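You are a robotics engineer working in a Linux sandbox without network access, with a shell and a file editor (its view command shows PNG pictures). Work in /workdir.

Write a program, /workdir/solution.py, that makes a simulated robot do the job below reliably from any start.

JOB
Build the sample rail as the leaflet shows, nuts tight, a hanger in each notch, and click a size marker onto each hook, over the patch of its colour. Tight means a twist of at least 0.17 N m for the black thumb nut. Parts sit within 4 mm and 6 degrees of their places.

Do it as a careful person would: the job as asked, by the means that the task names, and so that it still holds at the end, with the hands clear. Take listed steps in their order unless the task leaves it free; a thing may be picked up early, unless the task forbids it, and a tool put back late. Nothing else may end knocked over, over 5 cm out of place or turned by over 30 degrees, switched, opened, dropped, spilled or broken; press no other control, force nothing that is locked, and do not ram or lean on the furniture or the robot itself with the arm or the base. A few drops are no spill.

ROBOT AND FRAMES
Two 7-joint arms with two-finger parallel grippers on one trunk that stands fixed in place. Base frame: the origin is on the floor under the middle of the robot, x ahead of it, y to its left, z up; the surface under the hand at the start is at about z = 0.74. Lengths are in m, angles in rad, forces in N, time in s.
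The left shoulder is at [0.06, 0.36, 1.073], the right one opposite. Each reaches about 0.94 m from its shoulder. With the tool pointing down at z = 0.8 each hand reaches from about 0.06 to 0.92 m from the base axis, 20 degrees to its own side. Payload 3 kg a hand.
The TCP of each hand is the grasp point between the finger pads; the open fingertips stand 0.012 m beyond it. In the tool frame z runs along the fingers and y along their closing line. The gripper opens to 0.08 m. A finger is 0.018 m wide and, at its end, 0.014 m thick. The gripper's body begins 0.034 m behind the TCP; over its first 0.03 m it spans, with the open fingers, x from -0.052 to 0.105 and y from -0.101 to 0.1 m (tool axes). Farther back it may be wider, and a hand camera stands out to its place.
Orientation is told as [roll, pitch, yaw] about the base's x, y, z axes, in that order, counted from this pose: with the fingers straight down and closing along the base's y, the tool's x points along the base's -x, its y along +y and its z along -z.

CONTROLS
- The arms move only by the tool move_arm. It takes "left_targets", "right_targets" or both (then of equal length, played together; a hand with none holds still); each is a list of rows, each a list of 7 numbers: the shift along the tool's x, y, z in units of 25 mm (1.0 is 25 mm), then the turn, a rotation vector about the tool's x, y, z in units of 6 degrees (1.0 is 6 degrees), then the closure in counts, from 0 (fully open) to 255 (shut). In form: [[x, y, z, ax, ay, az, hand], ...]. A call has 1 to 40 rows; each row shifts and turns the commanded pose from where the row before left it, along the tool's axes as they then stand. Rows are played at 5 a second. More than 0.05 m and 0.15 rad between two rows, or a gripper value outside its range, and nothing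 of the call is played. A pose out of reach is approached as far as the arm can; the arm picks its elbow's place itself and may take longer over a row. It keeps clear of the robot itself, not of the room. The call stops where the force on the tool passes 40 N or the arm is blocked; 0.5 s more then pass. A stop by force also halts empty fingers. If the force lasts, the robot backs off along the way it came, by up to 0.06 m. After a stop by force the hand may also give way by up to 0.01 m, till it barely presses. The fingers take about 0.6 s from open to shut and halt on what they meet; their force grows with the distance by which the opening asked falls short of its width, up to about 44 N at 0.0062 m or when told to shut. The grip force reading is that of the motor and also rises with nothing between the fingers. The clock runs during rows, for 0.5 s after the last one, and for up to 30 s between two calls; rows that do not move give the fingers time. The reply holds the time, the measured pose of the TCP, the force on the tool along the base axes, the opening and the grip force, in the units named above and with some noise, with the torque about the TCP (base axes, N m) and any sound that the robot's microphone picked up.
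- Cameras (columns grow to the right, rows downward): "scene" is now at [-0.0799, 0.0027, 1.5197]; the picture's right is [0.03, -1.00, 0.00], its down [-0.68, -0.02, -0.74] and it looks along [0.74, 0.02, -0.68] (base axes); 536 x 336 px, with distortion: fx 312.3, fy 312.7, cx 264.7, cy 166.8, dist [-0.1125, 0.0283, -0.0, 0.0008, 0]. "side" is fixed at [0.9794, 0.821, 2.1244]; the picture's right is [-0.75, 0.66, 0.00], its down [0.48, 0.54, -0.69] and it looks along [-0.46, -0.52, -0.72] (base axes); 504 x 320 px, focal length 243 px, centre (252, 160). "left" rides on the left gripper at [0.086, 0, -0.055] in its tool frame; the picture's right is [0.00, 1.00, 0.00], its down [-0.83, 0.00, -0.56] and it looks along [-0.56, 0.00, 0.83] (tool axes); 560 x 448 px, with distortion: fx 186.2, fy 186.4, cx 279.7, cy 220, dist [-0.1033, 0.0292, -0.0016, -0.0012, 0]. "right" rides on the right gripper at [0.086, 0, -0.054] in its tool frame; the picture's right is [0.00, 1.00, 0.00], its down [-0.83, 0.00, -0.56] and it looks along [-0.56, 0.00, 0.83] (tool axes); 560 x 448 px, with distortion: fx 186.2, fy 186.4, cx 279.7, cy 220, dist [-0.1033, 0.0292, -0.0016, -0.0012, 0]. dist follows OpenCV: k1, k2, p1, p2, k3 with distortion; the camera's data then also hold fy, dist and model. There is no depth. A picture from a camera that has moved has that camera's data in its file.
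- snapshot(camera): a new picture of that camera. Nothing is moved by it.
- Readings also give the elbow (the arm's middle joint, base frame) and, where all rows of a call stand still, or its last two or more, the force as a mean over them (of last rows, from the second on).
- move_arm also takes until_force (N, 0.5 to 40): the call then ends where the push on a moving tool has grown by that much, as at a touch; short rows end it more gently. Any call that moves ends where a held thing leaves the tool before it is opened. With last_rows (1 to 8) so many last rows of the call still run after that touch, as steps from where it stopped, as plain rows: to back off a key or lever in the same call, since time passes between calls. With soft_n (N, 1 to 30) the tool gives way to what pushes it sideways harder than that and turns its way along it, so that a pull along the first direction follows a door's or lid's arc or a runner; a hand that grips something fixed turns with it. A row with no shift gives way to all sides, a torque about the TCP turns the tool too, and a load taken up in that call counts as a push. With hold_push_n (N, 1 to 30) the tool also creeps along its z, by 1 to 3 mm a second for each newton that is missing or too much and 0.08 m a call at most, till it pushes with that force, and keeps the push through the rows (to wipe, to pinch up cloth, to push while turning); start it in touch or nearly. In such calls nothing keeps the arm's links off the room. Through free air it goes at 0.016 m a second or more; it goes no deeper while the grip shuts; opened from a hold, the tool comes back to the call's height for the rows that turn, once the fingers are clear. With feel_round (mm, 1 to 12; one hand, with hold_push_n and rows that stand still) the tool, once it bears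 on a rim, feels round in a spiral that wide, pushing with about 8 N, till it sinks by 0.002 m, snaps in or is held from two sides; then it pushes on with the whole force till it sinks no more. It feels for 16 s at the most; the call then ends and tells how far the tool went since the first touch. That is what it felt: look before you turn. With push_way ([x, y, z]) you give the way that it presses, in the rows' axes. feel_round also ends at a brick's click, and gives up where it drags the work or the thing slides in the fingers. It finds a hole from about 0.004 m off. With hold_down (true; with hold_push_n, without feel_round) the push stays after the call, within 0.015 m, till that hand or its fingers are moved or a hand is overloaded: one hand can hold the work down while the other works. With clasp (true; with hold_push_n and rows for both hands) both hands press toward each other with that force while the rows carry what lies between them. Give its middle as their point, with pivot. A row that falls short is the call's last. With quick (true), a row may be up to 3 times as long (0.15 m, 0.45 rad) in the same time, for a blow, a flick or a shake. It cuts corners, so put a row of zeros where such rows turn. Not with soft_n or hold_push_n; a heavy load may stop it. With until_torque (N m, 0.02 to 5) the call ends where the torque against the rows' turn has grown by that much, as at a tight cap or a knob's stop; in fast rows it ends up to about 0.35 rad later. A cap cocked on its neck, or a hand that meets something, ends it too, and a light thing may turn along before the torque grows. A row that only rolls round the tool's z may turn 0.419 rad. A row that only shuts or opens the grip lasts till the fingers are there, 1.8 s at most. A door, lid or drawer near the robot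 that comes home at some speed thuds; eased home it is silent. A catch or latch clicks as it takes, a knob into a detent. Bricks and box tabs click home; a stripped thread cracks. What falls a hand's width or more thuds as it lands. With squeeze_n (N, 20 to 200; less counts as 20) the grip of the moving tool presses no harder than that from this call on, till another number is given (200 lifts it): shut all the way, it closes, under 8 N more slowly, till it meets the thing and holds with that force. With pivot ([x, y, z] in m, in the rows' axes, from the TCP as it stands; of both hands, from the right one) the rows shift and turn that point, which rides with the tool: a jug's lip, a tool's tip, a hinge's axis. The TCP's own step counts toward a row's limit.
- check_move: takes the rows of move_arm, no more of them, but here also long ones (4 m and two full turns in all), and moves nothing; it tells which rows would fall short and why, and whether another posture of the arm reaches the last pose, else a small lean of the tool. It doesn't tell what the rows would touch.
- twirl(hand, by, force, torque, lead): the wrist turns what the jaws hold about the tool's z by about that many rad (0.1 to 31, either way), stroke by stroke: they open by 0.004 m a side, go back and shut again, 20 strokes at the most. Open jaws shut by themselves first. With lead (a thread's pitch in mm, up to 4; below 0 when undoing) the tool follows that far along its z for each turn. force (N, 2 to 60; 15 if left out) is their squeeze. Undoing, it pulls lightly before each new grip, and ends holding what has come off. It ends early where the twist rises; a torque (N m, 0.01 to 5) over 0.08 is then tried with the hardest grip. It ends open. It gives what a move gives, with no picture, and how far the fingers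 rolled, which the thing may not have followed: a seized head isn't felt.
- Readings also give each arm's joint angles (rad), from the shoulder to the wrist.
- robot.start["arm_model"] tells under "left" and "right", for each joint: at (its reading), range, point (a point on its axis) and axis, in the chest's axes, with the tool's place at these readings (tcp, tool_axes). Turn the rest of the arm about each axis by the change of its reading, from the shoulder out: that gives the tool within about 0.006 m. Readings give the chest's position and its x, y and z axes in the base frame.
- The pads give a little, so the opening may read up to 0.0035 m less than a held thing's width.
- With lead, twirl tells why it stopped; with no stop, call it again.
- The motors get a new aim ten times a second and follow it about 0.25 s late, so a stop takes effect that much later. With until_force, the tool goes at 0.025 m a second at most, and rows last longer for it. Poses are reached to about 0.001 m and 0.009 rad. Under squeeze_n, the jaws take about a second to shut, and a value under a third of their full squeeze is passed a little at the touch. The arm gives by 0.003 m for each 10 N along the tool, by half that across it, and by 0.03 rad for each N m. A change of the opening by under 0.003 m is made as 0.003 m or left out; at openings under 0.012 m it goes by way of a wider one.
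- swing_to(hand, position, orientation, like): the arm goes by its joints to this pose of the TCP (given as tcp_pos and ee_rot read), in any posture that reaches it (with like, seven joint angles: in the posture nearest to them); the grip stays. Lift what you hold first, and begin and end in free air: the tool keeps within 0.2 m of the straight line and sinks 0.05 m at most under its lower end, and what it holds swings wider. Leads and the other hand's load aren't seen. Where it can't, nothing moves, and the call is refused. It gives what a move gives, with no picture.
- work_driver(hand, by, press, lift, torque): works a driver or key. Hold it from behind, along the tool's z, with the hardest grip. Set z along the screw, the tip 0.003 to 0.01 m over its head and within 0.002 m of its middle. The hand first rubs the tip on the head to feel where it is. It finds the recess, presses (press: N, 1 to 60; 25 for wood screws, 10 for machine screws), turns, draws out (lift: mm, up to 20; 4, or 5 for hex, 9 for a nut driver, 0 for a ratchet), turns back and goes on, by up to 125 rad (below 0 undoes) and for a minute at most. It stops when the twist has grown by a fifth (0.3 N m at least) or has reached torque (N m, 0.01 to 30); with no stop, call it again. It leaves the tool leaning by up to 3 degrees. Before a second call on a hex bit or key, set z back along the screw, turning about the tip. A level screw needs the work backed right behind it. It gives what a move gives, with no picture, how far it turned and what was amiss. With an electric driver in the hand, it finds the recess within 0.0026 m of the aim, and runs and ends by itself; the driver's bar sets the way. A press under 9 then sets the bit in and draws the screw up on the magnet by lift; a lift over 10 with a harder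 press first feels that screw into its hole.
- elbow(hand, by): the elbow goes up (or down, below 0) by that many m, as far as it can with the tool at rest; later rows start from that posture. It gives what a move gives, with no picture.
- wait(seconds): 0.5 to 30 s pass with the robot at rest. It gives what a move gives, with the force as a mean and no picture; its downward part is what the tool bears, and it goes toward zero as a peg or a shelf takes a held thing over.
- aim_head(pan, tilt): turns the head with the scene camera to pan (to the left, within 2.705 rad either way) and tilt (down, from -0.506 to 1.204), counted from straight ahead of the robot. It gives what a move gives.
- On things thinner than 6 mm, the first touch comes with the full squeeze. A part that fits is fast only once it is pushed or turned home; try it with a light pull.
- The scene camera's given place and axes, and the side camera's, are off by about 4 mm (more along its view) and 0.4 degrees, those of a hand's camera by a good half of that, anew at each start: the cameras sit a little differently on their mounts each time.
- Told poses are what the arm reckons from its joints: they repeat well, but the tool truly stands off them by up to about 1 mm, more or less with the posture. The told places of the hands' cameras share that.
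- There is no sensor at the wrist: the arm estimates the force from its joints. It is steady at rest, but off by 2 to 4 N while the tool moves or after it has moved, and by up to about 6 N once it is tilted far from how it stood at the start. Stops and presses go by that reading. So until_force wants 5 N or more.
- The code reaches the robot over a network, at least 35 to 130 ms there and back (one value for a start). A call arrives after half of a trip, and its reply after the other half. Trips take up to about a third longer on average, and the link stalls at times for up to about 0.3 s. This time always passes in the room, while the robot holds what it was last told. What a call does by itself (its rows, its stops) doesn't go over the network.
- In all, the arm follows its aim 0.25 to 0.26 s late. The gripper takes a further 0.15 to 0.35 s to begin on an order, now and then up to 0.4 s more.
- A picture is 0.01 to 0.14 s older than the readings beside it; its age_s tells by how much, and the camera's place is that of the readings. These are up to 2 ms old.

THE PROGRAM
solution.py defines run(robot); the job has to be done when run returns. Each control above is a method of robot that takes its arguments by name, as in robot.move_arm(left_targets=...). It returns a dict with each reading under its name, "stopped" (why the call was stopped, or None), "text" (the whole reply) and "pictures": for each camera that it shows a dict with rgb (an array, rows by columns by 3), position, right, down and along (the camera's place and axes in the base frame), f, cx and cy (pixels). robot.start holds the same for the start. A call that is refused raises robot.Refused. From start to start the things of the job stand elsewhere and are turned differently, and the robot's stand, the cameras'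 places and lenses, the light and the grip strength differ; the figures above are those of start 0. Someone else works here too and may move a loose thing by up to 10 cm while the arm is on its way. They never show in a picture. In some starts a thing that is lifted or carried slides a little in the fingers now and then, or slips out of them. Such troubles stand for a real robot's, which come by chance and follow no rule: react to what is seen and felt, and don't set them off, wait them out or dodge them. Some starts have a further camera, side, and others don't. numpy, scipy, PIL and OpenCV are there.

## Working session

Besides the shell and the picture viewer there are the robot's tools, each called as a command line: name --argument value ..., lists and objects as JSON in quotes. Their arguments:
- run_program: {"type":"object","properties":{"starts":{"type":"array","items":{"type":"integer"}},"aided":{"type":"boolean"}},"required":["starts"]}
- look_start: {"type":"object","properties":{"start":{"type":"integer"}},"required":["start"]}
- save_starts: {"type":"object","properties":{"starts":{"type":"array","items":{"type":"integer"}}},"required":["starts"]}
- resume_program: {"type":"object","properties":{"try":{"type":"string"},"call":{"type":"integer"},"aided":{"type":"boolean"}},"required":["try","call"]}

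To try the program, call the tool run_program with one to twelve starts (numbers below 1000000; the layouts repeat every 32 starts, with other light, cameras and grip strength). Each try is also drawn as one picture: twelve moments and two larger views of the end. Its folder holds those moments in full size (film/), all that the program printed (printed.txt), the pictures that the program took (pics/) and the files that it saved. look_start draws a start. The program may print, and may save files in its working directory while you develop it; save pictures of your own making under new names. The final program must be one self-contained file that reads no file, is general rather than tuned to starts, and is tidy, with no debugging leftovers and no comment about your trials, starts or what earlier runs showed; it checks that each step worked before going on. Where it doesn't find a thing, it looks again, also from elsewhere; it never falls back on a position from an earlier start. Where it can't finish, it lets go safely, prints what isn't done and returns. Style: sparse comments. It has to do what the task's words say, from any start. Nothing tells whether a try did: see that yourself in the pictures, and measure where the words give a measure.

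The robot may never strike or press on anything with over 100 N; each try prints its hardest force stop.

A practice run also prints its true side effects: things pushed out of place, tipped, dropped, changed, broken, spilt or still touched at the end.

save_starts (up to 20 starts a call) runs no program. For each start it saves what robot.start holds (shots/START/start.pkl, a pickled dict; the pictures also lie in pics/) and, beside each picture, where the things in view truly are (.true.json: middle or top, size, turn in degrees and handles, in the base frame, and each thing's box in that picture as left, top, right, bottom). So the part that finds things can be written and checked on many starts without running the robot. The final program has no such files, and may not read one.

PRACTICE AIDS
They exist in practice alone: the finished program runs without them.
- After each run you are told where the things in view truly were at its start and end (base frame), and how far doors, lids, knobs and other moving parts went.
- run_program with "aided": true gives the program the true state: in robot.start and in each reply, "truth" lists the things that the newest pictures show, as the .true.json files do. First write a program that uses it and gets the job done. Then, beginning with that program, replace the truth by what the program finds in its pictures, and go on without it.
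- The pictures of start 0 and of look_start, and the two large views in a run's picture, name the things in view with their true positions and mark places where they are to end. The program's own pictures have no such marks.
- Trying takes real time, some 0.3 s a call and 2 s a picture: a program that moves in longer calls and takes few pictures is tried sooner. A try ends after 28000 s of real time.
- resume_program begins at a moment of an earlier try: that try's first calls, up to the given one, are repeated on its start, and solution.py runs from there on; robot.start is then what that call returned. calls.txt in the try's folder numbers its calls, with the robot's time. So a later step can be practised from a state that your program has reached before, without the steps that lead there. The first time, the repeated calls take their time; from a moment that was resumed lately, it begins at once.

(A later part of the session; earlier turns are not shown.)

```bash
cd /workdir && cat src/10_geometry.py src/20_views.py
```

```text
"""Builds the sample rail: foot, posts, notched rail, thumb nuts, hangers and size markers."""
import collections
import contextlib
import heapq
import itertools

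import cv2
import numpy as np
from scipy import fft, ndimage
from scipy.optimize import linear_sum_assignment
from scipy.spatial import ConvexHull
from scipy.spatial.transform import Rotation

MM = 0.001
DEG = np.pi / 180
X, Y, Z = np.eye(3)
TOOL_DOWN = np.diag([-1.0, 1.0, -1.0])
TABLE = 0.74


class Trouble(Exception):
    """A step did not work."""


class Missing(Trouble):
    def __init__(self, thing):
        super().__init__(f'the {thing.name} is not where it should be')
        self.thing = thing


@contextlib.contextmanager
def imagined(subject, **state):
    """Lets plans be tried as if an arm or a thing were in another state."""
    real = {name: getattr(subject, name) for name in state}
    vars(subject).update(state)
    try:
        yield
    finally:
        vars(subject).update(real)


# ---------------------------------------------------------------- poses (4 x 4 matrices)

def rot(vector):
    return cv2.Rodrigues(np.asarray(vector, float))[0]


def rotvec(matrix):
    return Rotation.from_matrix(matrix[:3, :3]).as_rotvec()


def frame(place=(0, 0, 0), axes=np.eye(3)):
    pose = np.eye(4)
    pose[:3, :3], pose[:3, 3] = axes, place
    return pose


def shift(x=0.0, y=0.0, z=0.0):
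    return frame((x, y, z))


def turn(axis, angle):
    return frame(axes=rot(np.asarray(axis) * angle))


def flat(x, y, z, yaw):
    return frame((x, y, z), rot(Z * yaw))


def inv(pose):
    return frame(-pose[:3, :3].T @ pose[:3, 3], pose[:3, :3].T)


def apply(pose, points):
    return np.asarray(points) @ pose[:3, :3].T + pose[:3, 3]


def unit(vectors):
    vectors = np.asarray(vectors, float)
    return vectors / np.maximum(np.linalg.norm(vectors, axis=-1, keepdims=True), 1e-12)


def wrap(angle, period=2 * np.pi):
    return (angle + period / 2) % period - period / 2


def heading(vector):
    return np.arctan2(vector[1], vector[0])


def angle_between(a, b):
    return np.arccos(np.clip(unit(a) @ unit(b), -1, 1))


def aligning(a, b):
    """The least rotation that takes direction a to b."""
    return rot(unit(np.cross(a, b)) * angle_between(a, b))


def distance(a, b):
    return np.linalg.norm(a[:3, 3] - b[:3, 3])


def tool_pose(place, yaw=0.0, pitch=0.0):
    return frame(place, rot(Z * yaw) @ rot(Y * pitch) @ TOOL_DOWN)


# ---------------------------------------------------------------- shapes of the parts (given in mm)

def box(xs, ys, zs):
    return np.array(list(itertools.product(xs, ys, zs)), float)


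def ring(radius, z, x=0.0, sides=12):
    a = np.linspace(0, 2 * np.pi, sides + 1)
    return np.c_[x + radius * np.cos(a), radius * np.sin(a), np.full(sides + 1, z)]


def drum(radius, bottom, top, x=0.0):
    return np.r_[ring(radius, bottom, x), ring(radius, top, x)]


def slab(outline, thickness):
    return np.array([(x, y, z) for x, z in outline for y in (-thickness / 2, thickness / 2)], float)


def square(x, y, z, half_x, half_y):
    return [(x + i * half_x, y + j * half_y, z) for i, j in ((-1, -1), (1, -1), (1, 1), (-1, 1), (-1, -1))]


class Shape:
    """A union of convex solids and of lines drawn on them, with sample points along all edges."""

    def __init__(self, solids, lines=(), step=2.0):
        hulls = [ConvexHull(np.asarray(s, float) * MM) for s in solids]
        self.planes = [np.unique(h.equations.round(7), axis=0) for h in hulls]
        self.solids = [h.points[h.vertices] for h in hulls]
        self.corners = np.concatenate(self.solids or [np.zeros((1, 3))])
        self.middle, self.half = (self.corners.min(0) + self.corners.max(0)) / 2, np.ptp(self.corners, axis=0) / 2
        self.radius = np.linalg.norm(self.half)
        self.step = step * MM
        rows = []
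        for k, hull in enumerate(hulls):
            for i, neighbours in enumerate(hull.neighbors):
                for j in neighbours[neighbours > i]:
                    normals = hull.equations[[i, j], :3]
                    if normals[0] @ normals[1] < 0.99:
                        ends = hull.points[np.intersect1d(hull.simplices[i], hull.simplices[j])]
                        edge = self._samples(*ends, normals)
                        for other in self.planes[:k] + self.planes[k + 1:]:
                            edge = edge[(edge[:, :3] @ other[:, :3].T + other[:, 3]).max(1) > 0.05 * MM]
                        rows.append(edge)
        for line in lines:
            line = np.asarray(line, float) * MM
            rows += [self._samples(a, b, np.zeros((2, 3))) for a, b in zip(line, line[1:])]
        rows = np.concatenate(rows)
        self.points, self.tangents, self.normals = rows[:, :3], rows[:, 3:6], rows[:, 6:].reshape(-1, 2, 3)
        self.sharp = (self.normals[:, 0] * self.normals[:, 1]).sum(1) < 0.6

    def _samples(self, a, b, normals):
        n = max(1, round(np.linalg.norm(b - a) / self.step))
        points = a + np.outer((np.arange(n) + 0.5) / n, b - a)
        return np.c_[points, np.tile(np.r_[(b - a) / n, normals.ravel()], (n, 1))]

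    def gap(self, points):
        """A lower bound of each point's distance from the shape, below 0 inside."""
        return np.min([(points @ p[:, :3].T + p[:, 3]).max(-1) for p in self.planes], axis=0)

    def least_gap(self, points, enough):
        near = (np.abs(points - self.middle) < self.half + enough).all(1)
        return self.gap(points[near]).min(initial=enough) if near.any() else enough

    def hides(self, points, eye, margin):
        """Which of the points the shape, grown by margin, hides from the eye."""
        hidden = np.zeros(len(points), bool)
        if np.linalg.norm(np.cross(unit(points - eye), self.middle - eye), axis=1).min(initial=9) > self.radius + margin:
            return hidden
        for p in self.planes:
            near = points @ p[:, :3].T + p[:, 3] - margin
            rate = (eye - points) @ p[:, :3].T + 1e-12
            enter = np.where(rate < 0, -near / rate, 0).max(1)
            leave = np.where(rate > 0, -near / rate, 1).min(1)
            hidden |= enter < leave
        return hidden


SOCKET_X, SOCKET_TOP, PLATE_TOP = 148 * MM, 39 * MM, 10 * MM
POST_LENGTH, STUD_LENGTH, EYE_HEIGHT, NOTCH_FLOOR = 160 * MM, 26 * MM, 14 * MM, 14 * MM
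NUT_HEIGHT, BOARD_TOP, RIB_TOP = 12 * MM, 8 * MM, 16 * MM
HANGER_DROP, HANGER_PITCH = 116 * MM, 36 * MM
NOTCHES = (np.arange(6) - 2.5) * 40 * MM
PATCHES = np.array([(x, -46 * MM, PLATE_TOP) for x in NOTCHES])

FOOT = Shape([box((-172, 172), (-60, 60), (0, 10))]
             + [box((x - 13.5, x + 13.5), (-13.5, 13.5), (10, 39)) for x in (-148, 148)],
             [square(x / MM, -46, 10, 9.5, 8.5) for x in NOTCHES], step=3)
POST = Shape([box((-9, 9), (-9, 9), (0, 160)), drum(2.5, 160, 186)])
RAIL = Shape([box((-137, 137), (-4.2, 4.2), (0, 14))]
             + [box((x - 11, x + 11), (-9, 9), (0, 14)) for x in (-148, 148)]
             + [slab([(x - 15, 14), (x + 15, 14), (x + 10, 18), (x - 10, 18)], 8) for x in range(-120, 121, 40)],
             [ring(4.2, z, x) for x in (-148, 148) for z in (0, 14)])
NUT = Shape([drum(12.2, -6, 6)], [ring(3, z) for z in (-6, 6)])
MARKER = Shape([box((-14, 14), (-8, 8), (-10, 10))], step=1.5)
HANGER = Shape([slab(outline, 7) for outline in (
    [(-116, -116), (116, -116), (117, -109), (-117, -109)],
    [(-19, -61), (19, -61), (19, -49.5), (-19, -49.5)],
    [(-10, -49.5), (4, -49.5), (-8, -26), (-17, -26)],
    [(-17, -26), (-8, -26), (-5.5, 0), (-13.5, 0)],
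    [(-13.5, 0), (13.5, 0), (12, 6), (-12, 6)],
    [(5.5, 0), (13.5, 0), (14, -12), (8, -14)],
    *([(s * 19, -61), (s * 19, -49.5), (s * 117, -85), (s * 112, -95)] for s in (-1, 1)),
    *([(s * 117, -85), (s * 120, -94), (s * 117, -109), (s * 112, -109), (s * 112, -95)] for s in (-1, 1)))]
    + [slab([(-8, 6), (8, 6), (6, 13), (-6, 13)], 3)])
HANGER_CORE = np.concatenate([np.linspace((a, 0, b), (c, 0, d), n) for a, b, c, d, n in (
    (-114, -112, 114, -112, 13), (-114, -92, -19, -56, 7), (114, -92, 19, -56, 7), (-2, -52, -12, -26, 3),
    (-11, -14, -9, 2, 2), (0, 4, 10, -8, 2))]) * MM
BOARD = Shape([box((-165, 165), (-105, 105), (0, 8))]
              + [box((x - 4, x + 4), (y, 95), (8, 16)) for x, y in ((-100, -42), (0, -42), (100, 61))], step=4)
RACK = Shape([box((-125, 125), (-111, 111), (0, 8))], step=6)
PEGS = Shape([box((x - 6, x + 6), (-100, 100), (8, 26)) for x in (-60, 60)], step=6)
LEAFLET = Shape([box((0, 3), (-211, 211), (0, 300))], step=8)
CLUTTER = Shape([box((-20, 200), (215, 700), (0, 100))], step=10)
EDGE = Shape([], [[(0, -400, 0), (0, 400, 0)]], step=6)
PADS = Shape([], [[(9.9, s * 42.6, 7.8), (9.9, s * 48.5, 7.8), (9.9, s * 48.5, -5.7), (-8.1, s * 48.5, -5.7),
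                   (-8.1, s * 40.6, -5.7)] for s in (-1, 1)], step=1)
FINGER = Shape([box((-10, 10), (0, 13.5), (-7, 11.5)),
                np.r_[box((-10, 10), (8, 14), (-7,)), box((-11, 11), (10, 27), (-25, -34))]])
PALM = Shape([box((-23, 23), (-102, 102), (-120, -34)), box((-52, -23), (-17, 17), (-85, -44)),
              drum(45, -260, -120)], step=5)
CAMERA = Shape([slab([(89, -48), (108, -70), (92, -86), (72, -62)], 28),
                slab([(80, -64), (80, -80), (23, -104), (23, -90)], 14)], step=4)
FOREARM = Shape([drum(52, -55, 130)[:, [0, 2, 1]], np.r_[box((-48, 48), (55, 125), (0,)), drum(60, 200, 390)]], step=15)


def gripper(pose, gap):
    """The gripper's pieces with their poses; the camera comes last."""
    return [(FINGER, pose @ shift(y=gap / 2)), (FINGER, pose @ turn(Z, np.pi) @ shift(y=gap / 2)),
            (PALM, pose), (CAMERA, pose)]


def resting(shape, attitude, level):
    """The shape's pose with its middle over the origin and its underside `level` above the table."""
    pose = attitude @ frame(-shape.middle)
    return shift(z=TABLE + level - apply(pose, shape.corners)[:, 2].min()) @ pose


def turned_about(point, rotation, pose):
    return frame(point, rotation) @ frame(-point) @ pose


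# ---------------------------------------------------------------- pictures

COLOURS = ('yellow', 'orange', 'red', 'purple', 'blue', 'green')
# log(red / green) and log(blue / green)
TINTS = dict(yellow=(0.18, -0.95), orange=(0.5, -0.62), red=(1.0, -0.1), purple=(0.32, 0.55), blue=(-0.47, 0.47),
             green=(-0.63, -0.5), wood=(0.19, -0.32), grey=(0.0, 0.0))
FATTENING = 0.4
FAT = [0]  #dev


class View:
    """A picture with its camera. `blocks` lists (shape, pose) of what rides in front of the lens."""

    def __init__(self, picture, mount=np.eye(4), blocks=()):
        u, _, v = np.linalg.svd(np.array([picture['right'], picture['down'], picture['along']], float).T)
        self.told = frame(picture['position'], u @ v)
        self.pose = self.told @ mount
        self.focal = np.array([picture['f'], picture.get('fy', picture['f'])], float)
        self.centre = np.array([picture['cx'], picture['cy']]) - 0.5
        self.lens = np.array(picture.get('dist', np.zeros(5)), float)
        self.rgb = np.asarray(picture['rgb'], np.float32)
        self.size = np.array(self.rgb.shape[1::-1])
        self.blocks = list(blocks)
        smooth, level = (cv2.GaussianBlur(self.rgb, (0, 0), blur) for blur in (0.6, 4))
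        self.slopes = [cv2.Scharr(smooth, cv2.CV_32F, *d) / (32 * (level + 20)) for d in ((1, 0), (0, 1))]
        self.grain = max(3 * np.median(np.linalg.norm(self.slopes[0], axis=2)), 0.02)
        tint = np.log((smooth[..., ::2] + 8) / (smooth[..., 1:2] + 8))
        tint -= np.median(tint[np.linalg.norm(tint, axis=2) < 0.2], axis=0)
        self.tints = np.linalg.norm(tint[:, :, None] - np.float32(list(TINTS.values())), axis=3).argmin(2)

    @property
    def eye(self):
        return self.pose[:3, 3]

    def pixels(self, points, pose=None):
        q = apply(inv(self.pose if pose is None else pose), points)
        x, y = np.moveaxis(np.clip(q[..., :2] / np.maximum(q[..., 2:], 1e-4), -3, 3), -1, 0)
        k1, k2, p1, p2, k3 = self.lens
        r = x * x + y * y
        radial = 1 + r * (k1 + r * (k2 + r * k3))
        return np.stack([x * radial + 2 * p1 * x * y + p2 * (r + 2 * x * x),
                         y * radial + p1 * (r + 2 * y * y) + 2 * p2 * x * y], -1) * self.focal + self.centre

    def sees(self, points, others=()):
        uv = self.pixels(points)
        seen = (uv > 3).all(1) & (uv < self.size - 4).all(1) & (apply(inv(self.pose), points)[:, 2] > 0.01)
        for shape, pose in [*self.blocks, *others]:
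            back = inv(pose)
            seen[seen] = ~shape.hides(apply(back, points[seen]), apply(back, self.eye), 0.7 * MM)
        return seen

    def read(self, image, uv):
        uv = uv.astype(np.float32)
        return cv2.remap(image, uv[..., 0], uv[..., 1], cv2.INTER_LINEAR, borderMode=cv2.BORDER_REPLICATE)

    def colours(self, points):
        return self.read(self.rgb, self.pixels(points))

    def mask(self, tint):
        return np.float32(self.tints == list(TINTS).index(tint))

    def covered(self, pieces):
        image = np.zeros(self.rgb.shape[:2], np.uint8)
        for shape, pose in pieces:
            for solid in shape.solids:
                uv = self.pixels(apply(pose, (solid[:, None] + solid).reshape(-1, 3) / 2))
                cv2.fillConvexPoly(image, cv2.convexHull(uv.astype(np.int32)), 1)
        return cv2.dilate(image, np.ones((5, 5))) > 0

    def white_bars(self):
        shade = cv2.GaussianBlur(self.rgb.min(2), (0, 0), 0.7)
        shade /= np.median(shade)
        return np.clip(cv2.morphologyEx(shade, cv2.MORPH_TOPHAT, np.ones((13, 13))) / 0.25, 0, 1) * np.clip((shade - 0.8) / 0.4, 0, 1)

    def edges(self, uv, normals, reach):
        """Offsets and strengths (0 to 1) of the clearest edges along each normal."""
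        offsets = np.arange(-reach - 1, reach + 1.1, 0.5)
        line = uv[:, None] + offsets[None, :, None] * normals[:, None]
        gx, gy = (self.read(s, line) for s in self.slopes)
        nx, ny = normals[:, 0, None, None], normals[:, 1, None, None]
        rise = np.linalg.norm(gx * nx + gy * ny, axis=2)
        clear = np.maximum(rise - np.linalg.norm(gy * nx - gx * ny, axis=2), 0)[:, 2:-2]
        before, here, after = rise[:, :-4], rise[:, 2:-2], rise[:, 4:]
        peak = (here >= rise[:, 1:-3]) & (here > rise[:, 3:-1]) & (here > (before + after) / 2)
        exact = offsets[2:-2] + np.clip((after - before) / (2 * (2 * here - before - after) + 1e-9), -0.6, 0.6)
        strength = peak * clear ** 2 / (clear ** 2 + 2 * self.grain ** 2)
        best = np.argsort(-strength, axis=1)[:, :8]
        return np.take_along_axis(exact, best, 1), np.take_along_axis(strength, best, 1)


def outline(shape, pose, view, others=()):
    """The shape's edge points in a view, their normals in the picture, their weights, which way is out
    (0 for an inner edge), and which are not hidden."""
    eye = apply(inv(pose), view.eye)
    facing = (shape.normals * unit(eye - shape.points)[:, None]).sum(2) >= 0
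    rim = facing[:, 0] != facing[:, 1]
    keep = rim | (facing.all(1) & shape.sharp)
    keep[keep] = ~shape.hides(shape.points[keep], eye, -0.05 * MM)
    keep[keep] = view.sees(apply(pose, shape.points[keep]))
    points = shape.points[keep]
    step, out = (view.pixels(apply(pose, points + way / 2)) - view.pixels(apply(pose, points - way / 2))
                 for way in (shape.tangents[keep], shape.normals[keep].sum(1) * MM))
    normals, weights = unit(step) @ [[0, 1], [-1, 0]], np.minimum(np.linalg.norm(step, axis=1) / 3, 1.5)
    return points, normals, weights, rim[keep] * np.sign((out * normals).sum(1)), view.sees(apply(pose, points), others)


def fit(shape, start, views, shifts, turns, axes=None, others=(), tries=120, doubt=0.3):
    """The pose near `start` whose edges match the views best, and the share of its edges that match.

    shifts (mm) and turns (degrees) tell how far off `start` may be, along and about `axes`
    (by default the base axes, at the shape's middle). A seventh unknown is how much a picture fattens the shape.
    Edges that the others hide count against the match with the weight `doubt`.
    """
    axes = frame(apply(start, shape.middle)) if axes is None else axes
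    spread = np.r_[np.broadcast_to(shifts, 3) * MM, np.broadcast_to(turns, 3) * DEG, 0]
    random = np.random.default_rng(0)
    state, score = np.zeros(7), 0.0

    def posed(d):
        return axes @ frame(d[:3] * spread[:3], rot(d[3:6] * spread[3:6])) @ inv(axes) @ start

    for scatter, count in ((1.0, tries), (0.25, tries // 4), (0.0, 1), (0.0, 1)):
        poses = [posed(state + 0.01 * d) for d in np.r_[np.zeros((1, 7)), np.eye(6, 7)]]
        found, total = [], 5
        for view in views:
            *parts, free = outline(shape, poses[0], view, others)
            total += parts[2] @ np.where(free, 1, doubt)
            stride = 1 + free.sum() // 400 if scatter else 1
            points, normals, weights, out = (part[free][::stride] for part in parts)
            if len(points):
                uv = np.array([view.pixels(apply(p, points)) for p in poses])
                rates = ((uv[1:] - uv[0]) * normals).sum(2).T / 0.01
                reach = int(np.clip(2.5 * scatter * np.percentile(np.linalg.norm(rates, axis=1), 90), 4, 50))
                found.append((np.c_[rates, FATTENING * out], weights * stride, *view.edges(uv[0], normals, reach)))
        if not found:
            return start, 0.0
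        rates, weights, offsets, strengths = (np.concatenate(a).astype(np.float32) for a in zip(*found))
        steps = random.uniform(-1.7, 1.7, (count, 7)) * scatter * (spread > 0)
        steps[0] = 0
        widest = np.clip(0.3 * scatter * np.median(np.linalg.norm(rates, axis=1)), 1.0, 5.0)
        outer = (rates[:, :, None] * rates[:, None, :]).reshape(-1, 49)
        for blur in np.geomspace(widest, 0.7, 9):
            miss = offsets - (steps.astype(np.float32) @ rates.T)[:, :, None]
            match = strengths * np.exp(miss * miss * np.float32(-0.5 / blur ** 2))
            share = match * (weights / (match.sum(2) + 0.15))[:, :, None] * np.float32(0.25 / blur ** 2)
            normal = (share.sum(2) @ outer).reshape(-1, 7, 7) + np.eye(7)
            steps = np.linalg.solve(normal, ((share * offsets).sum(2) @ rates - state)[:, :, None])[:, :, 0]
        miss = offsets - (steps @ rates.T)[:, :, None]
        scores = (strengths * np.exp(-0.5 * miss ** 2)).max(2) @ weights / total
        best = np.argmax(scores - 0.005 * ((state + steps) ** 2).sum(1))
        state, score = np.r_[(state + steps[best])[:6], 0], scores[best]
        FAT[0] = steps[best][6] * FATTENING  #dev
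    return posed(state), score
```

```bash
cd /workdir && cat src/25_finding.py
```

```text
# ---------------------------------------------------------------- finding things

def camera_mount(pictures, lens):
    """How a hand's camera sits off its told place, from the open finger pads in its pictures."""
    still = dict(pictures[0], position=lens[:3, 3], right=lens[:3, 0], down=lens[:3, 1], along=lens[:3, 2],
                 rgb=np.median([p['rgb'] for p in pictures], axis=0))
    view = View(still)
    pad = view.colours(np.array([[(4 * MM, y, -3 * MM) for y in (-45 * MM, 45 * MM)]])).mean()
    rough, _ = fit(PADS, np.eye(4), [View(dict(still, rgb=np.minimum(still['rgb'], 1.5 * pad + 10)))], 3, 0)
    exact, _ = fit(PADS, rough, [view], 0.5, 0)
    return frame(-lens[:3, :3].T @ exact[:3, 3])


class Grid:
    """Square cells over a piece of the table."""

    def __init__(self, low, high, cell):
        self.low, self.cell = np.array(low, float), cell
        self.xy = np.stack(np.meshgrid(*(np.arange(a, b, cell) for a, b in zip(low, high)), indexing='ij'), -1)
        self.shape = self.xy.shape[:2]

    def at(self, z):
        return np.dstack([self.xy, np.full(self.shape, z)])

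    def seen(self, view, z, others=()):
        points = self.at(z)[::4, ::4]
        seen = view.sees(points.reshape(-1, 3), others).reshape(points.shape[:2])
        return cv2.resize(seen.astype(np.float32), self.shape[::-1]) > 0.99

    def peaks(self, scores, apart, count):
        """The cells of the highest local maxima."""
        cells = np.argwhere((scores == ndimage.maximum_filter(scores, 2 * int(apart / self.cell) + 1)) & (scores > 0))
        return [tuple(c) for c in cells[np.argsort(-scores[tuple(cells.T)])[:count]]]

    def merge(self, views, z, measure, others=()):
        """The mean of a measure over the views that show each cell."""
        points, seen = self.at(z), [self.seen(view, z, others) for view in views]
        return sum(s * measure(view, view.pixels(points)) for s, view in zip(seen, views)) / (sum(seen) + 0.3)

    def match(self, field, places, weights, yaws, count, spins=0):
        """Where weighted places (complex numbers) cover the most of a field, as poses at height 0."""
        spectrum, scores = fft.fft2(field), []
        for spin in np.exp(1j * np.asarray(yaws)):
            cells, stamp = np.round(places * spin / self.cell), np.zeros(self.shape, complex)
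            np.add.at(stamp, (cells.real.astype(int) % self.shape[0], cells.imag.astype(int) % self.shape[1]),
                      weights * spin ** spins)
            scores.append(np.float32(fft.ifft2(spectrum * fft.fft2(stamp).conj()).real))
        best = np.argmax(scores, axis=0)
        return [flat(*self.xy[c], 0, yaws[best[c]]) for c in self.peaks(np.max(scores, axis=0), 12 * MM, count)]


def edge_field(view, uv):
    """Clearness and doubled direction of the edges in a resampled picture, as complex numbers."""
    image = np.log(cv2.GaussianBlur(view.read(view.rgb, uv), (0, 0), 0.8) + 20)
    field = ((np.gradient(image, axis=0) + 1j * np.gradient(image, axis=1)) ** 2).sum(2)
    return field / (np.abs(field) + 0.08 ** 2)


def dark_field(view, uv):
    return np.log(110 / (view.read(view.rgb, uv).max(2) + 10))


def tint_field(tint):
    return lambda view, uv: view.read(view.mask(tint), uv)


def search_edges(shape, rest, views, grid, yaws, count, others=(), level=None, within=1):
    """Likely poses of a shape that lies as in `rest` but for its place and yaw, by the edges of its upper side."""
    points, along = apply(rest, shape.points), unit(shape.tangents @ rest[:3, :3].T)
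    keep = (np.abs(along[:, 2]) < 0.7) & (((shape.normals @ rest[2, :3]).max(1) > 0.4) | ~shape.normals.any((1, 2)))
    level = np.median(points[keep, 2]) if level is None else level
    keep &= np.abs(points[:, 2] - level) < 4.5 * MM
    places, directions = points[keep, :2] @ [1, 1j], along[keep, :2] @ [1, 1j]
    field = grid.merge(views, level, edge_field, others) * within
    return [pose @ rest for pose in grid.match(field, places, -directions ** 2, np.asarray(yaws) * DEG, count, 2)]


def search_patch(field, grid, half, rim, yaws, count):
    """Likely poses of a rectangle within which a field is high, and low on a rim around it."""
    places = Grid(-np.add(half, rim), np.add(half, rim), grid.cell).xy.reshape(-1, 2) + grid.cell / 2
    inside = (np.abs(places) < half).all(1)
    return grid.match(field, places @ [1, 1j], inside / inside.sum() - ~inside / (~inside).sum(), np.asarray(yaws) * DEG, count)


def search_space(core, views, images, grid, count):
    """Likely poses, in any attitude, of a thin thing whose core points fall where the images are high."""
    volume = np.dstack([sum(grid.seen(view, z) * view.read(image, view.pixels(grid.at(z))) for view, image in zip(views, images))
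                        for z in TABLE + grid.cell * np.arange(60)])
    volume = np.pad(np.maximum(volume, -0.5), 1, constant_values=-0.5)
    corner, random = np.r_[grid.low, TABLE] - grid.cell, np.random.default_rng(0)
    seeds = corner + grid.cell * np.argwhere(volume >= 0.45 * volume.max())
    axes = Rotation.random(100000, random)
    core = core - (middle := core.mean(0))
    places = random.choice(seeds, len(axes)) - axes.apply(random.choice(core, len(axes)))
    for stage, size in enumerate(np.geomspace(3, 0.3, 24)):
        if stage % 6 == 0:
            field = ndimage.gaussian_filter(ndimage.maximum_filter(volume, int(size) | 1), 0.6 * size)
        cells = (places[:, None] + core @ axes.as_matrix().transpose(0, 2, 1) - corner) / grid.cell + 0.5
        scores = field[tuple(np.clip(cells, 0, np.subtract(field.shape, 1)).astype(int).transpose(2, 0, 1))].mean(1)
        best = scores.reshape(-1, 8 if stage else 1).argmax(1) + np.arange(0, len(scores), 8 if stage else 1)
        best = best[np.argsort(-scores[best])[:int(2000 * 0.87 ** stage)]].repeat(8)
        jitter = size * random.normal(size=(len(best), 6)) * (np.arange(len(best)) % 8 > 0)[:, None]
        places, axes = places[best] + 2 * MM * jitter[:, :3], Rotation.from_rotvec(0.04 * jitter[:, 3:]) * axes[best]
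    poses = []
    for pose in (frame(places[k], axes[k].as_matrix()) @ frame(-middle) for k in range(0, len(places), 8)):
        if all(np.abs(apply(pose, core) - apply(other, core)).max() > 15 * MM for other in poses):
            poses.append(pose)
    return poses[:count]


def best_fit(shape, starts, views, shifts, turns, others=()):
    return max((fit(shape, start, views, shifts, turns, others=others, tries=40) for start in starts),
               key=lambda found: found[1], default=(None, 0.0))


def marker_guesses(colour, place, views):
    """Poses near `place` in which a marker's outline matches the blots of its colour."""
    angles = np.arange(24) * 15 * DEG
    ways, blots = np.array([np.cos(angles), np.sin(angles)]), []
    for view in views:
        centre, size = view.pixels(place), view.focal[0] / np.linalg.norm(place - view.eye) * MM
        labels, _ = ndimage.label(cv2.morphologyEx(view.mask(colour), cv2.MORPH_OPEN, np.ones((3, 3))))
        cells = np.argwhere(labels)[:, ::-1]
        ids, away = labels[labels > 0], np.linalg.norm(cells - centre, axis=1) / size
        cells = cells[np.isin(ids, ids[away < 12]) & (away < 40)]
        if len(cells) > (8 * size) ** 2 and view.sees(place + MARKER.corners).all():
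            blots.append((view, size, (cells @ ways).max(0) + 1.5))
    if not blots:
        return []
    axes = Rotation.from_matrix([rot(Z * yaw) @ rot(a * 90 * DEG) for a in (Z, X, Y) for yaw in angles[:12]])
    places, core = np.tile(place, (len(axes), 1)), MARKER.corners - 1.5 * MM * np.sign(MARKER.corners)
    for k in range(16):
        arms = core @ axes.as_matrix().transpose(0, 2, 1)
        nudged = places[:, None] + arms + np.array([0 * arms, *(0 * arms + MM * a for a in np.eye(3)),
                                                    *(np.cross(0.05 * a, arms) for a in np.eye(3))])
        reach = np.concatenate([((view.pixels(nudged) @ ways).max(2) - edge) / size + 1 for view, size, edge in blots], 2)
        miss, rates = reach[0], (reach[1:] - reach[0]).transpose(1, 0, 2)
        weights = 1 / (1 + (miss / np.where(miss > 0, 1, 2) / max(1, 4 - k / 2)) ** 2)
        stiffness = np.diag([0.1, 0.1, 0.5, *[30 if k < 6 else 1] * 2, 0.1])
        step = -np.linalg.solve((rates * weights[:, None]) @ rates.transpose(0, 2, 1) + stiffness,
                                rates @ (weights * miss)[:, :, None])[:, :, 0]
        places, axes = places + MM * step[:, :3], Rotation.from_rotvec(0.05 * step[:, 3:]) * axes
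    costs = np.minimum(np.abs(miss), 3).mean(1)
    guesses = []
    for k in np.argsort(costs):
        if all(np.abs(np.diag(axes[k].as_matrix().T @ g[:3, :3])).min() < 0.97 for g in guesses):
            guesses.append(frame(places[k], axes[k].as_matrix()))
    return guesses[:5]


def face_shades(pose, views, axis, sign):
    """For each view of a marker's face: its weight, and the brightness of the middle's extremes against the rim."""
    half = MARKER.corners.max(0)
    long, short = (k for k in range(3) if k != axis)
    points = np.zeros((11, 11, 3))
    points[..., axis] = sign * half[axis]
    points[..., long], points[..., short] = np.meshgrid(np.linspace(-0.6, 0.6, 11) * half[long],
                                                        np.linspace(-0.8, 0.8, 11) * half[short])
    points = apply(pose, points)
    for view in views:
        sight = view.eye - points[5, 5]
        facing = sign * pose[:3, axis] @ unit(sight)
        if facing > 0.25 and view.sees(points[5]).all():
            shade = view.colours(points)
            rim = max(np.median(shade[row], axis=0).sum() for row in (0, -1))
            yield (facing * 0.12 / np.linalg.norm(sight)) ** 2, np.median(shade[3:8].sum(2), axis=1).min() / rim, \
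                np.percentile(shade[2:9].min(2), 90) * 3 / rim


def fit_marker(colour, place, views, others=()):
    """A marker's pose with its slot along -z, how well it matches, and how clearly the slot's side shows."""
    found = []
    for guess in marker_guesses(colour, place, views):
        pose, score = fit(MARKER, guess, views, 1, 4, others=others, tries=40)
        digits = [(weight, (white > 0.9) == (axis == 1)) for axis in range(3) for sign in (-1, 1)
                  for weight, _, white in face_shades(pose, views, axis, sign)]
        agree = sum(w * ok for w, ok in digits) / (sum(w for w, _ in digits) + 1e-6)
        slot = sum(-sign * weight * np.clip((0.78 - dark) / 0.15, -1, 1) for sign in (-1, 1)
                   for weight, dark, _ in face_shades(pose, views, 2, sign))
        found.append((score + 0.2 * (agree - 1), pose if slot > 0 else pose @ turn(X, np.pi), abs(slot)))
    score, pose, slot = max(found, key=lambda f: f[0], default=(0.0, None, 0.0))
    return pose, score, slot


def nearest(views, place, others):
    return sorted((v for v in views if v.sees(place[None] + 8 * MM * Z, others)[0]), key=lambda v: np.linalg.norm(v.eye - place))[:3]


def fit_nut(place, views, others=()):
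    """A nut near `place`, level, leaning or on edge; what isn't black gets no score."""
    starts = [frame(place, rot(a * 18 * DEG)) for a in (0 * X, X, -X, Y, -Y)]
    standing = [flat(*place, yaw * DEG) @ turn(X, 90 * DEG) for yaw in range(0, 180, 30)]
    pose, score = best_fit(NUT, starts, views, 4.5, (6, 6, 0), others)
    on_edge, rival = best_fit(NUT, standing, views, 4.5, (0, 0, 10), others)
    if rival > score + 0.05:
        pose, score = on_edge, rival
    body = apply(pose, ring(8, 0) * MM)[None]
    shades = [np.median(v.colours(body).max(2)) / np.median(v.rgb) for v in nearest(views, pose[:3, 3], others)]
    return pose, score * (np.median(shades or 1) < 0.65)


def fit_hanger(pose, views, others=()):
    """A hanger that stands on its bar near `pose`, upright or leaning."""
    bar = pose @ shift(z=-HANGER_DROP)
    return fit(HANGER, pose, views, (3, 1.5, 0.5), (5, 0, 1), bar, others)
```

```bash
cd /workdir && cat src/30_arms.py src/40_scene.py
```

```text
# ---------------------------------------------------------------- arms

STRETCHED, WRIST_ROLL, BENT_BACK = 0.5, 2.3, -0.35
OPEN = 80 * MM


class Chain:
    """An arm's joints, for telling which tool poses it reaches and where its links then lie."""

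    def __init__(self, model, chest):
        self.zero = np.array(model['at'])
        self.low, self.high = np.array(model['range']).T
        self.low[3:6], self.high[4] = (STRETCHED, -WRIST_ROLL, BENT_BACK), WRIST_ROLL
        self.points = apply(chest, model['point'])
        self.axes = unit(model['axis']) @ chest[:3, :3].T
        self.tool = chest @ frame(model['tcp'], np.array(model['tool_axes']).T)
        self.shoulder = self.points[0]

    def forward(self, angles):
        """Tool poses, joint points and joint axes for rows of joint angles."""
        poses = np.tile(np.eye(4), (len(angles), 1, 1))
        points, axes = np.zeros((2, len(angles), 7, 3))
        for k, (point, axis) in enumerate(zip(self.points, self.axes)):
            points[:, k], axes[:, k] = poses[:, :3, :3] @ point + poses[:, :3, 3], poses[:, :3, :3] @ axis
            joint = np.tile(np.eye(4), (len(angles), 1, 1))
            joint[:, :3, :3] = Rotation.from_rotvec(np.outer(angles[:, k] - self.zero[k], axis)).as_matrix()
            joint[:, :3, 3] = point - joint[:, :3, :3] @ point
            poses = poses @ joint
        return poses @ self.tool, points, axes

    def solve(self, goals):
        """For each goal: the least room (rad) left to a joint, the angles, the forearm's pose."""
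        goals = np.reshape(goals, (-1, 4, 4))
        angles = np.tile(np.r_[0, 0.5, 0, 1.5, 0, 1.1, 0], (len(goals), 1))
        angles[:, 0] = np.arctan2(*(goals[:, 1::-1, 3] - self.shoulder[1::-1]).T) * self.axes[0, 2]
        for k in range(24):
            poses, points, axes = self.forward(angles)
            twist = Rotation.from_matrix(goals[:, :3, :3] @ poses[:, :3, :3].transpose(0, 2, 1)).as_rotvec()
            if k == 0:
                angles[:, 6] += (twist * axes[:, 6]).sum(1)
                continue
            miss = np.c_[goals[:, :3, 3] - poses[:, :3, 3], 0.3 * twist]
            rates = np.concatenate([np.cross(axes, poses[:, None, :3, 3] - points), 0.3 * axes], 2)
            drift = -0.3 * (k < 16) * angles * [0, 0, 1, 0, 0.2, 0, 0]
            rest = miss - (drift[:, None] @ rates)[:, 0]
            pull = np.linalg.solve(rates.transpose(0, 2, 1) @ rates + 2e-4 * np.eye(6), rest[:, :, None])
            change = drift + (rates @ pull)[:, :, 0]
            angles += change / np.maximum(np.abs(change).max(1, keepdims=True) / 0.4, 1)
            angles[:, 3] = np.maximum(angles[:, 3], STRETCHED)
        middle = (self.low + self.high) / 2
        angles = middle + wrap(angles - middle)
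        room = np.minimum(angles - self.low, self.high - angles).min(1) - 50 * np.linalg.norm(miss, axis=1)
        return room, angles, self.forearms(angles)

    def forearms(self, angles):
        """Poses at the wrist, with y toward the side that it bulges to and z toward the elbow."""
        _, points, axes = self.forward(angles)
        inward = axes[:, 5] * -np.sign(self.shoulder[1] * self.axes[5, 1])
        back = axes[:, 4] * np.sign(self.axes[4] @ (self.points[3] - self.points[4]))
        return [frame(p, np.c_[np.cross(y, z), y, z]) for p, y, z in zip(points[:, 5], inward, back)]


class Arm:
    """One arm with its gripper and camera.

    `aim` is the pose that it was last told, `hold` the pose of the held thing in the tool's frame.
    """

    def __init__(self, body, side):
        self.body, self.side = body, side
        start = body.robot.start
        self.chain = Chain(start['arm_model'][side], frame(start['chest position'], np.array(start['chest axes']).T))
        self.aim, self.opening, self.grip, self.hold = self.pose, OPEN, None, None
        picture = start['pictures'][side]
        self.lens = inv(self.pose) @ View(picture).told
        self.mount = camera_mount([picture], self.lens)

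    def reading(self, name):
        return np.array(self.body.readings[f'{self.side}_{name}'], float)

    @property
    def pose(self):
        return frame(self.reading('tcp_pos'), Rotation.from_euler('xyz', self.reading('ee_rot')).as_matrix() @ TOOL_DOWN)

    @property
    def gap(self):
        return float(self.reading('finger_gap'))

    @property
    def held(self):
        return self.grip and self.grip.thing

    @property
    def other(self):
        return next(arm for arm in self.body.arms if arm is not self)

    @property
    def outward(self):
        return np.sign(self.chain.shoulder[1])

    def pieces(self, pose):
        if self.held:
            return gripper(pose, self.grip.width) + [(self.held.shape, pose @ self.hold)]
        return gripper(pose, self.opening)

    def range_to(self, point):
        return np.linalg.norm((point - self.chain.shoulder)[:2])

    def look(self):
        view = View(self.body.snapshot(self.side), self.mount)
        view.tool = view.told @ inv(self.lens)
        view.blocks = gripper(view.tool, self.gap)[:-1]
        return view

    def lean_and_spin(self, pose):
        """A pose's tilt from upright and its turn about the tool, counted within the wrist's travel."""
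        lean = aligning(-Z, pose[:3, 2])
        middle = heading(pose[:3, 3] - self.chain.shoulder) - self.outward * 45 * DEG
        return rotvec(lean), middle + wrap(heading(lean.T @ -pose[:3, 0]) - middle)

    def way(self, start, goal, step, swing):
        (lean, spin), (end_lean, end_spin) = self.lean_and_spin(start), self.lean_and_spin(goal)
        angle = np.linalg.norm(end_lean - lean) + abs(end_spin - spin)
        count = max(1, int(np.ceil(max(distance(start, goal) / step, angle / swing))))
        return [frame(start[:3, 3] + t * (goal[:3, 3] - start[:3, 3]),
                      rot(lean + t * (end_lean - lean)) @ rot(Z * (spin + t * (end_spin - spin))) @ TOOL_DOWN)
                for t in np.arange(1, count + 1) / count]

    def play(self, poses, **options):
        """Sends the tool through these poses, one a row. Returns why it was stopped, if it was."""
        steps = [inv(a) @ b for a, b in zip([self.aim, *poses], poses)]
        closure = round(255 * (1 - self.opening / OPEN))
        rows = [[*map(float, s[:3, 3] / 0.025), *map(float, rotvec(s) / (6 * DEG)), closure] for s in steps]
        self.aim = poses[-1]
        for k in range(0, len(rows), 40):
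            reply = self.body.call('move_arm', **{f'{self.side}_targets': rows[k:k + 40]}, **options)
            if reply['stopped'] or 'out of reach' in reply['text']:
                self.aim = self.pose
                return reply['stopped'] or 'out of reach'
        return None

    def move(self, *goals, step=48 * MM, swing=0.145, rest=0, **options):
        poses = []
        for start, goal in zip([self.aim, *goals], goals):
            sinks = start[2, 3] - goal[2, 3] > 0.3 * distance(start, goal)
            poses += poses[-1:] + self.way(start, goal, min(step, 25 * MM) if sinks else step, swing)
        return self.play(poses + poses[-1:] * rest, **options)

    def settle(self, goal, within=0.4 * MM):
        """Takes out what is left between the tool and a goal in free air."""
        for _ in range(3):
            self.aim = self.pose
            if distance(self.aim, goal) < within and np.linalg.norm(rotvec(inv(self.aim) @ goal)) < 0.008:
                return
            self.move(goal, step=10 * MM)
        self.aim = self.pose

    def open(self, gap=OPEN, **options):
        self.opening = float(gap)
        return self.play([self.aim] * 2, **options)


class Body:
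    """The robot with its latest readings."""

    def __init__(self, robot):
        self.robot, self.readings = robot, dict(robot.start)
        self.arms = [Arm(self, 'left'), Arm(self, 'right')]
        self.heard = ''

    def call(self, name, **arguments):
        try:
            reply = getattr(self.robot, name)(**arguments)
        except self.robot.Refused as refusal:
            raise Trouble(f'{name} was refused: {refusal}') from refusal
        self.readings.update(reply)
        self.heard += ''.join(line for line in reply['text'].splitlines() if line.startswith('heard'))
        return reply

    def snapshot(self, camera):
        return self.call('snapshot', camera=camera)['pictures'][camera]

    def nearer_arm(self, point):
        return min(self.arms, key=lambda arm: arm.range_to(point))


# ---------------------------------------------------------------- the scene

LEVELS = (RIB_TOP, 0.0, BOARD_TOP)
LYING = turn(Y, 90 * DEG)
ON_SIDE = turn(X, 90 * DEG)
FIT_NEEDED = 0.42
PARTS = dict(post=2, rail=1, nut=2, hanger=6, **dict.fromkeys(COLOURS, 1))


class Thing:
    def __init__(self, name, shape, pose, built=False):
        self.name, self.shape, self.pose, self.built = name, shape, pose, built
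        self.certainty, self.home = 1.0, pose

    @property
    def centre(self):
        return apply(self.pose, self.shape.middle)

    @property
    def stands(self):
        return self.pose[2, 2] > 0.95 and self.centre[2] < TABLE + 0.08

    def away(self, points):
        """How far points lie outside the rectangle that the thing covers."""
        return (np.abs(apply(inv(self.pose), points) - self.shape.middle) - self.shape.half)[..., :2].max(-1)


def bounds(pieces):
    corners = [apply(pose, shape.corners) for shape, pose in pieces]
    return np.reshape([(c.min(0), c.max(0)) for c in corners], (-1, 2, 3))


def clearance(pieces, others, enough=25 * MM):
    """How far these (shape, pose) pieces keep from the others and from the table."""
    own, theirs = bounds(pieces), bounds(others)
    least = min(enough, own[:, 0, 2].min() - TABLE)
    apart = np.maximum(own[:, None, 0] - theirs[:, 1], theirs[:, 0] - own[:, None, 1]).max(2)
    for i, j in np.argwhere(apart < least):
        (shape, pose), (other, place) = pieces[i], others[j]
        between = inv(place) @ pose
        least = min(other.least_gap(apply(between, shape.points), least),
                    shape.least_gap(apply(inv(between), other.points), least))
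    return least


class Scene:
    """What is known to be on the table."""

    def __init__(self):
        self.things, self.front, self.patches = [], None, None
        self.grid = Grid((0.45, -0.72), (1.1, 0.72), 3 * MM)

    def loose(self, name):
        return [t for t in self.things if t.name == name and not t.built]

    def lacks(self, name):
        return PARTS[name] - sum(t.name == name for t in self.things)

    def the(self, name):
        for thing in self.things:
            if thing.name == name:
                return thing
        raise Trouble(f'the {name} is not to be seen')

    @property
    def surface(self):
        """The cells between the table's front edge and the things at its back."""
        cells = self.grid.at(TABLE)
        behind = (cells[..., 0] > self.the('leaflet').pose[0, 3] - 20 * MM) & (cells[..., 1] > self.the('leaflet').pose[1, 3] - 0.22)
        return (cells[..., 0] > self.front + 8 * MM) & ~behind

    @property
    def slots(self):
        return [self.the('rack').pose @ shift(0, k * HANGER_PITCH, BOARD_TOP + HANGER_DROP) for k in np.arange(6) - 2.5]

    def others(self, *skip):
        return [(t.shape, t.pose) for t in self.things if t not in skip]

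    def support(self, points):
        """The height above the table of what lies under each point."""
        return np.max([level * (self.the(name).away(points) < 0)
                       for name, level in (('board', BOARD_TOP), ('rack', BOARD_TOP), ('foot', PLATE_TOP))], axis=0)

    def note(self, name, shape, pose, score, needed=FIT_NEEDED):
        """Adds a thing if its fit is good and its place is not taken."""
        if score > needed and clearance([(shape, shift(z=6 * MM) @ pose)], self.others()) > -4.5 * MM:
            self.things.append(Thing(name, shape, pose))
            return True
        return False

    def update(self, views, overview):
        """Finds all things anew but those that are built, which stay with the foot."""
        known = {t.name: t.pose for t in self.things}
        built, self.things = [t for t in self.things if t.built], []
        self.find_fixtures(views, overview, known)
        moved = self.the('foot').pose @ inv(known.get('foot', np.eye(4)))
        for thing in built:
            thing.pose = moved @ thing.pose
        self.things += built
        self.find_hangers(views)
        for _ in range(self.lacks('post')):
            self.find_bar('post', POST, [LYING], views)
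        if self.lacks('rail'):
            self.find_bar('rail', RAIL, [np.eye(4), ON_SIDE, ON_SIDE @ ON_SIDE], views)
        for colour in COLOURS:
            if self.lacks(colour):
                self.find_marker(colour, views)
        self.find_nuts(views)

    def find_fixtures(self, views, overview, known):
        on_table, grid = shift(z=TABLE), self.grid

        def find(name, shape, starts, shifts=(4, 4, 0), turns=(0, 0, 1.5), seen=views):
            pose, score = best_fit(shape, starts + ([known[name]] if name in known else []), seen, shifts, turns)
            if name in known:
                moved = np.abs(apply(pose, shape.corners) - apply(known[name], shape.corners)).max()
                if score < 0.3 or not 5 * MM < moved < 0.2:
                    pose, score = known[name], 1.0
            self.note(name, shape, pose, score, 0.3)

        find('foot', FOOT, search_edges(FOOT, on_table, views, grid, range(0, 360, 2), 3))
        foot = self.the('foot').pose
        behind = Grid((foot[0, 3] + 0.06, -0.5), (1.3, 0.5), grid.cell)
        find('leaflet', LEAFLET, search_edges(LEAFLET, on_table @ turn(Y, 29 * DEG), [overview, *views], behind,
                                              range(-20, 21, 2), 6, level=TABLE), (4, 25, 0), (0, 1, 1.5), [overview, *views])
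        self.things.append(Thing('clutter', CLUTTER, frame(self.the('leaflet').pose[:3, 3])))
        find('board', BOARD, search_edges(BOARD, on_table, views, grid, range(-44, 45, 2), 3, self.others()))
        wood = grid.merge(views, TABLE + BOARD_TOP, tint_field('wood'))
        wood *= self.the('board').away(grid.at(TABLE)) > 10 * MM
        find('rack', RACK, [on_table @ pose for pose in search_patch(ndimage.grey_closing(wood, 10), grid, RACK.half[:2],
                                                                   20 * MM, range(-44, 45, 2), 3)], (5, 5, 0), (0, 0, 2))
        self.things.append(Thing('pegs', PEGS, self.the('rack').pose))
        if self.front is None:
            self.find_front(views)
        if self.patches is None:
            places = apply(foot, PATCHES)
            votes = [[sum(v.read(v.mask(c), v.pixels(p[None, None]))[0, 0] for v in views) for c in COLOURS] for p in places]
            self.patches = [COLOURS[k] for k in linear_sum_assignment(votes, maximize=True)[1]]

    def find_front(self, views):
        """The table's front edge. It lies before whatever stands on the table."""
        self.front = min(apply(t.pose, t.shape.corners)[:, 0].min() for t in self.things if t.name != 'foot')
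        grid = Grid((self.front - 0.2, -0.72), (self.front - 6 * MM, 0.72), self.grid.cell)
        edge, score = best_fit(EDGE, search_edges(EDGE, shift(z=TABLE), views, grid, [0], 3), views, (3, 0, 0), (0, 0, 0.5))
        if score > FIT_NEEDED:
            self.front = apply(edge, EDGE.points)[:, 0].max()

    def find_hangers(self, views):
        found = sorted((fit_hanger(slot, views) for slot in self.slots), key=lambda f: -f[1])[:self.lacks('hanger')]
        for pose, score in found:
            if score < 0.45:
                pose, score = max((pose, score), self.fallen_hanger(views), key=lambda f: f[1])
            if score > 0.33:
                self.things.append(Thing('hanger', HANGER, pose))

    def fallen_hanger(self, views):
        known = [(t.shape, t.pose) for t in self.things if t.shape in (HANGER, RAIL, POST, LEAFLET)]
        images = [(view.white_bars() - 0.4) * ~view.covered(known) for view in views]
        grid = Grid((self.front - 0.08, -0.6), (self.the('leaflet').pose[0, 3], 0.72), 4 * MM)
        starts = [pose @ turn(Z, flip) for pose in search_space(HANGER_CORE, views, images, grid, 3) for flip in (0, np.pi)]
        pose, score = best_fit(HANGER, starts, views, 3, 2, self.others())
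        return pose, score * (score > FIT_NEEDED)

    def find_bar(self, name, shape, attitudes, views):
        cells = self.grid.at(TABLE)
        on_board = self.the('board').away(cells) < 5 * MM
        on_table = self.surface & (np.min([self.the(n).away(cells) for n in ('board', 'rack', 'foot')], axis=0) > 10 * MM)
        found = []
        for level, attitude in itertools.product(LEVELS, attitudes):
            starts = search_edges(shape, resting(shape, attitude, level), views, self.grid, range(0, 180, 2), 4,
                                  self.others(), within=on_board if level else on_table)
            starts = [s for s in starts if clearance([(shape, shift(z=6 * MM) @ s)], self.others()) > 0][:3]
            if shape is POST:
                starts += [turned_about(apply(s, Z * POST_LENGTH / 2), rot(Z * np.pi), s) for s in starts]
            found.append(best_fit(shape, starts, views, (4, 4, 1), (0.5, 0.5, 1.5), self.others()))
            if found[-1][1] > 0.55 and self.note(name, shape, *found[-1]):
                return
        found += [fit(shape, pose, views, (4, 4, 5), 3, others=self.others()) for pose, score in found if score]
        any(self.note(name, shape, *f) for f in sorted(found, key=lambda f: -f[1]))

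    def blots(self, views, measure, count, within=1):
        """The places on the table or on what lies flat on it where a measure is high over a small spot."""
        field = self.grid.merge(views, TABLE + self.support(self.grid.at(TABLE)) + 9 * MM, measure, self.others())
        field -= ndimage.grey_opening(field, 15)
        places = [spot[:3, 3] for spot in search_patch(field * self.surface * within, self.grid, (9 * MM, 9 * MM), 15 * MM, [0], count)]
        return [place + Z * (TABLE + self.support(place) + 8 * MM) for place in places]

    def find_marker(self, colour, views):
        patch = apply(self.the('foot').pose, PATCHES[self.patches.index(colour)])
        for place in self.blots(views, tint_field(colour), 3, np.linalg.norm(self.grid.xy - patch[:2], axis=2) > 0.02):
            if self.note(colour, MARKER, *fit_marker(colour, place, nearest(views, place, self.others()))[:2], 0.25):
                return

    def find_nuts(self, views):
        found = [fit_nut(place, nearest(views, place, self.others()), self.others()) for place in self.blots(views, dark_field, 6)]
        for pose, score in sorted(found, key=lambda f: -f[1]):
            if self.lacks('nut'):
                self.note('nut', NUT, pose, score)

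    def refit(self, thing, views):
        """Measures a thing anew near its known pose. Returns how well it matches."""
        others = self.others(thing)
        if thing.name in COLOURS and not thing.built:
            pose, score, thing.certainty = fit_marker(thing.name, thing.centre, views, others)
        elif thing.name == 'nut' and not thing.built:
            pose, score = fit_nut(thing.centre, views, others)
        elif thing.name == 'hanger' and not (thing.built or thing.stands):
            pose, score = best_fit(HANGER, [thing.pose, thing.pose @ turn(Z, np.pi)], views, 3, 2, others)
        else:
            return self.refine(thing, views, 2)
        if score > 0.3:
            thing.pose = pose
            return self.refine(thing, views)
        return score

    def refine(self, thing, views, slack=1.0):
        """Corrects a thing's pose within the freedom that its seat leaves it. Returns how well it matches."""
        start, axes, shifts, turns = thing.pose, None, (1.5, 1.5, 1), (1, 1, 1)
        if thing.name == 'foot':
            shifts, turns = (2, 2, 0), (0, 0, 1)
        elif thing.name == 'hanger' and thing.built:
            axes, shifts, turns = start, (1, 1, 0.7), (1, 1, 2)
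        elif thing.name == 'hanger' and thing.stands:
            axes, shifts, turns = start @ shift(z=-HANGER_DROP), (1.5, 0.7, 0.2), (2.5, 0, 0.5)
        elif thing.name == 'post' and thing.built:
            axes, shifts, turns = start, (0.7, 0.7, 0.5), (0.5, 0.5, 1.5)
        elif thing.name == 'rail' and thing.built:
            axes, shifts, turns = start, (1, 1, 0.5), (0, 0, 0.3)
        elif thing.shape in (NUT, MARKER):
            turns = (3, 3, 3 * (thing.shape is MARKER))
        level = None if thing.built or thing.shape is HANGER else self.levelled(thing)
        if level is not None:
            start, shifts, turns = level, (*shifts[:2], 0), (0, 0, turns[2])
        pose, score = fit(thing.shape, start, views, np.multiply(shifts, slack), np.multiply(turns, slack), axes,
                          self.others(thing), 60, 0)
        if score > 0.3:
            thing.pose = shift(z=max(TABLE - bounds([(thing.shape, pose)])[0, 0, 2], 0)) @ pose
        return score

    def upright_place(self, thing):
        """Where a thing that lay wrongly can be put down the right way up."""
        if thing.shape is HANGER:
            return max(self.slots, key=lambda slot: clearance([(HANGER, shift(z=0.03) @ slot)], self.others(thing), 0.04))
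        level = bounds([(thing.shape, thing.home)])[0, 0, 2] - TABLE
        return flat(*apply(thing.home, thing.shape.middle)[:2], 0, heading(thing.home[:3, 0])) @ resting(thing.shape, np.eye(4), level)

    def levelled(self, thing):
        """The pose in which a thing lies flat on its support, if it nearly does."""
        axes = np.r_[thing.pose[:3, :3].T, -thing.pose[:3, :3].T]
        up = axes[axes[:, 2].argmax()]
        pose = turned_about(thing.centre, aligning(up, Z), thing.pose)
        under = bounds([(thing.shape, pose)])[0, 0, 2] - TABLE
        level = self.support(thing.centre) * (thing.name != 'foot')
        if thing.shape in (POST, RAIL) and level and under > (level + RIB_TOP) / 2:
            level = RIB_TOP
        if angle_between(up, Z) * thing.shape.radius < 2.2 * MM + 0.02 * thing.shape.radius and -6 * MM < under - level < 3 * MM:
            return shift(z=level - under) @ pose
        return None
```

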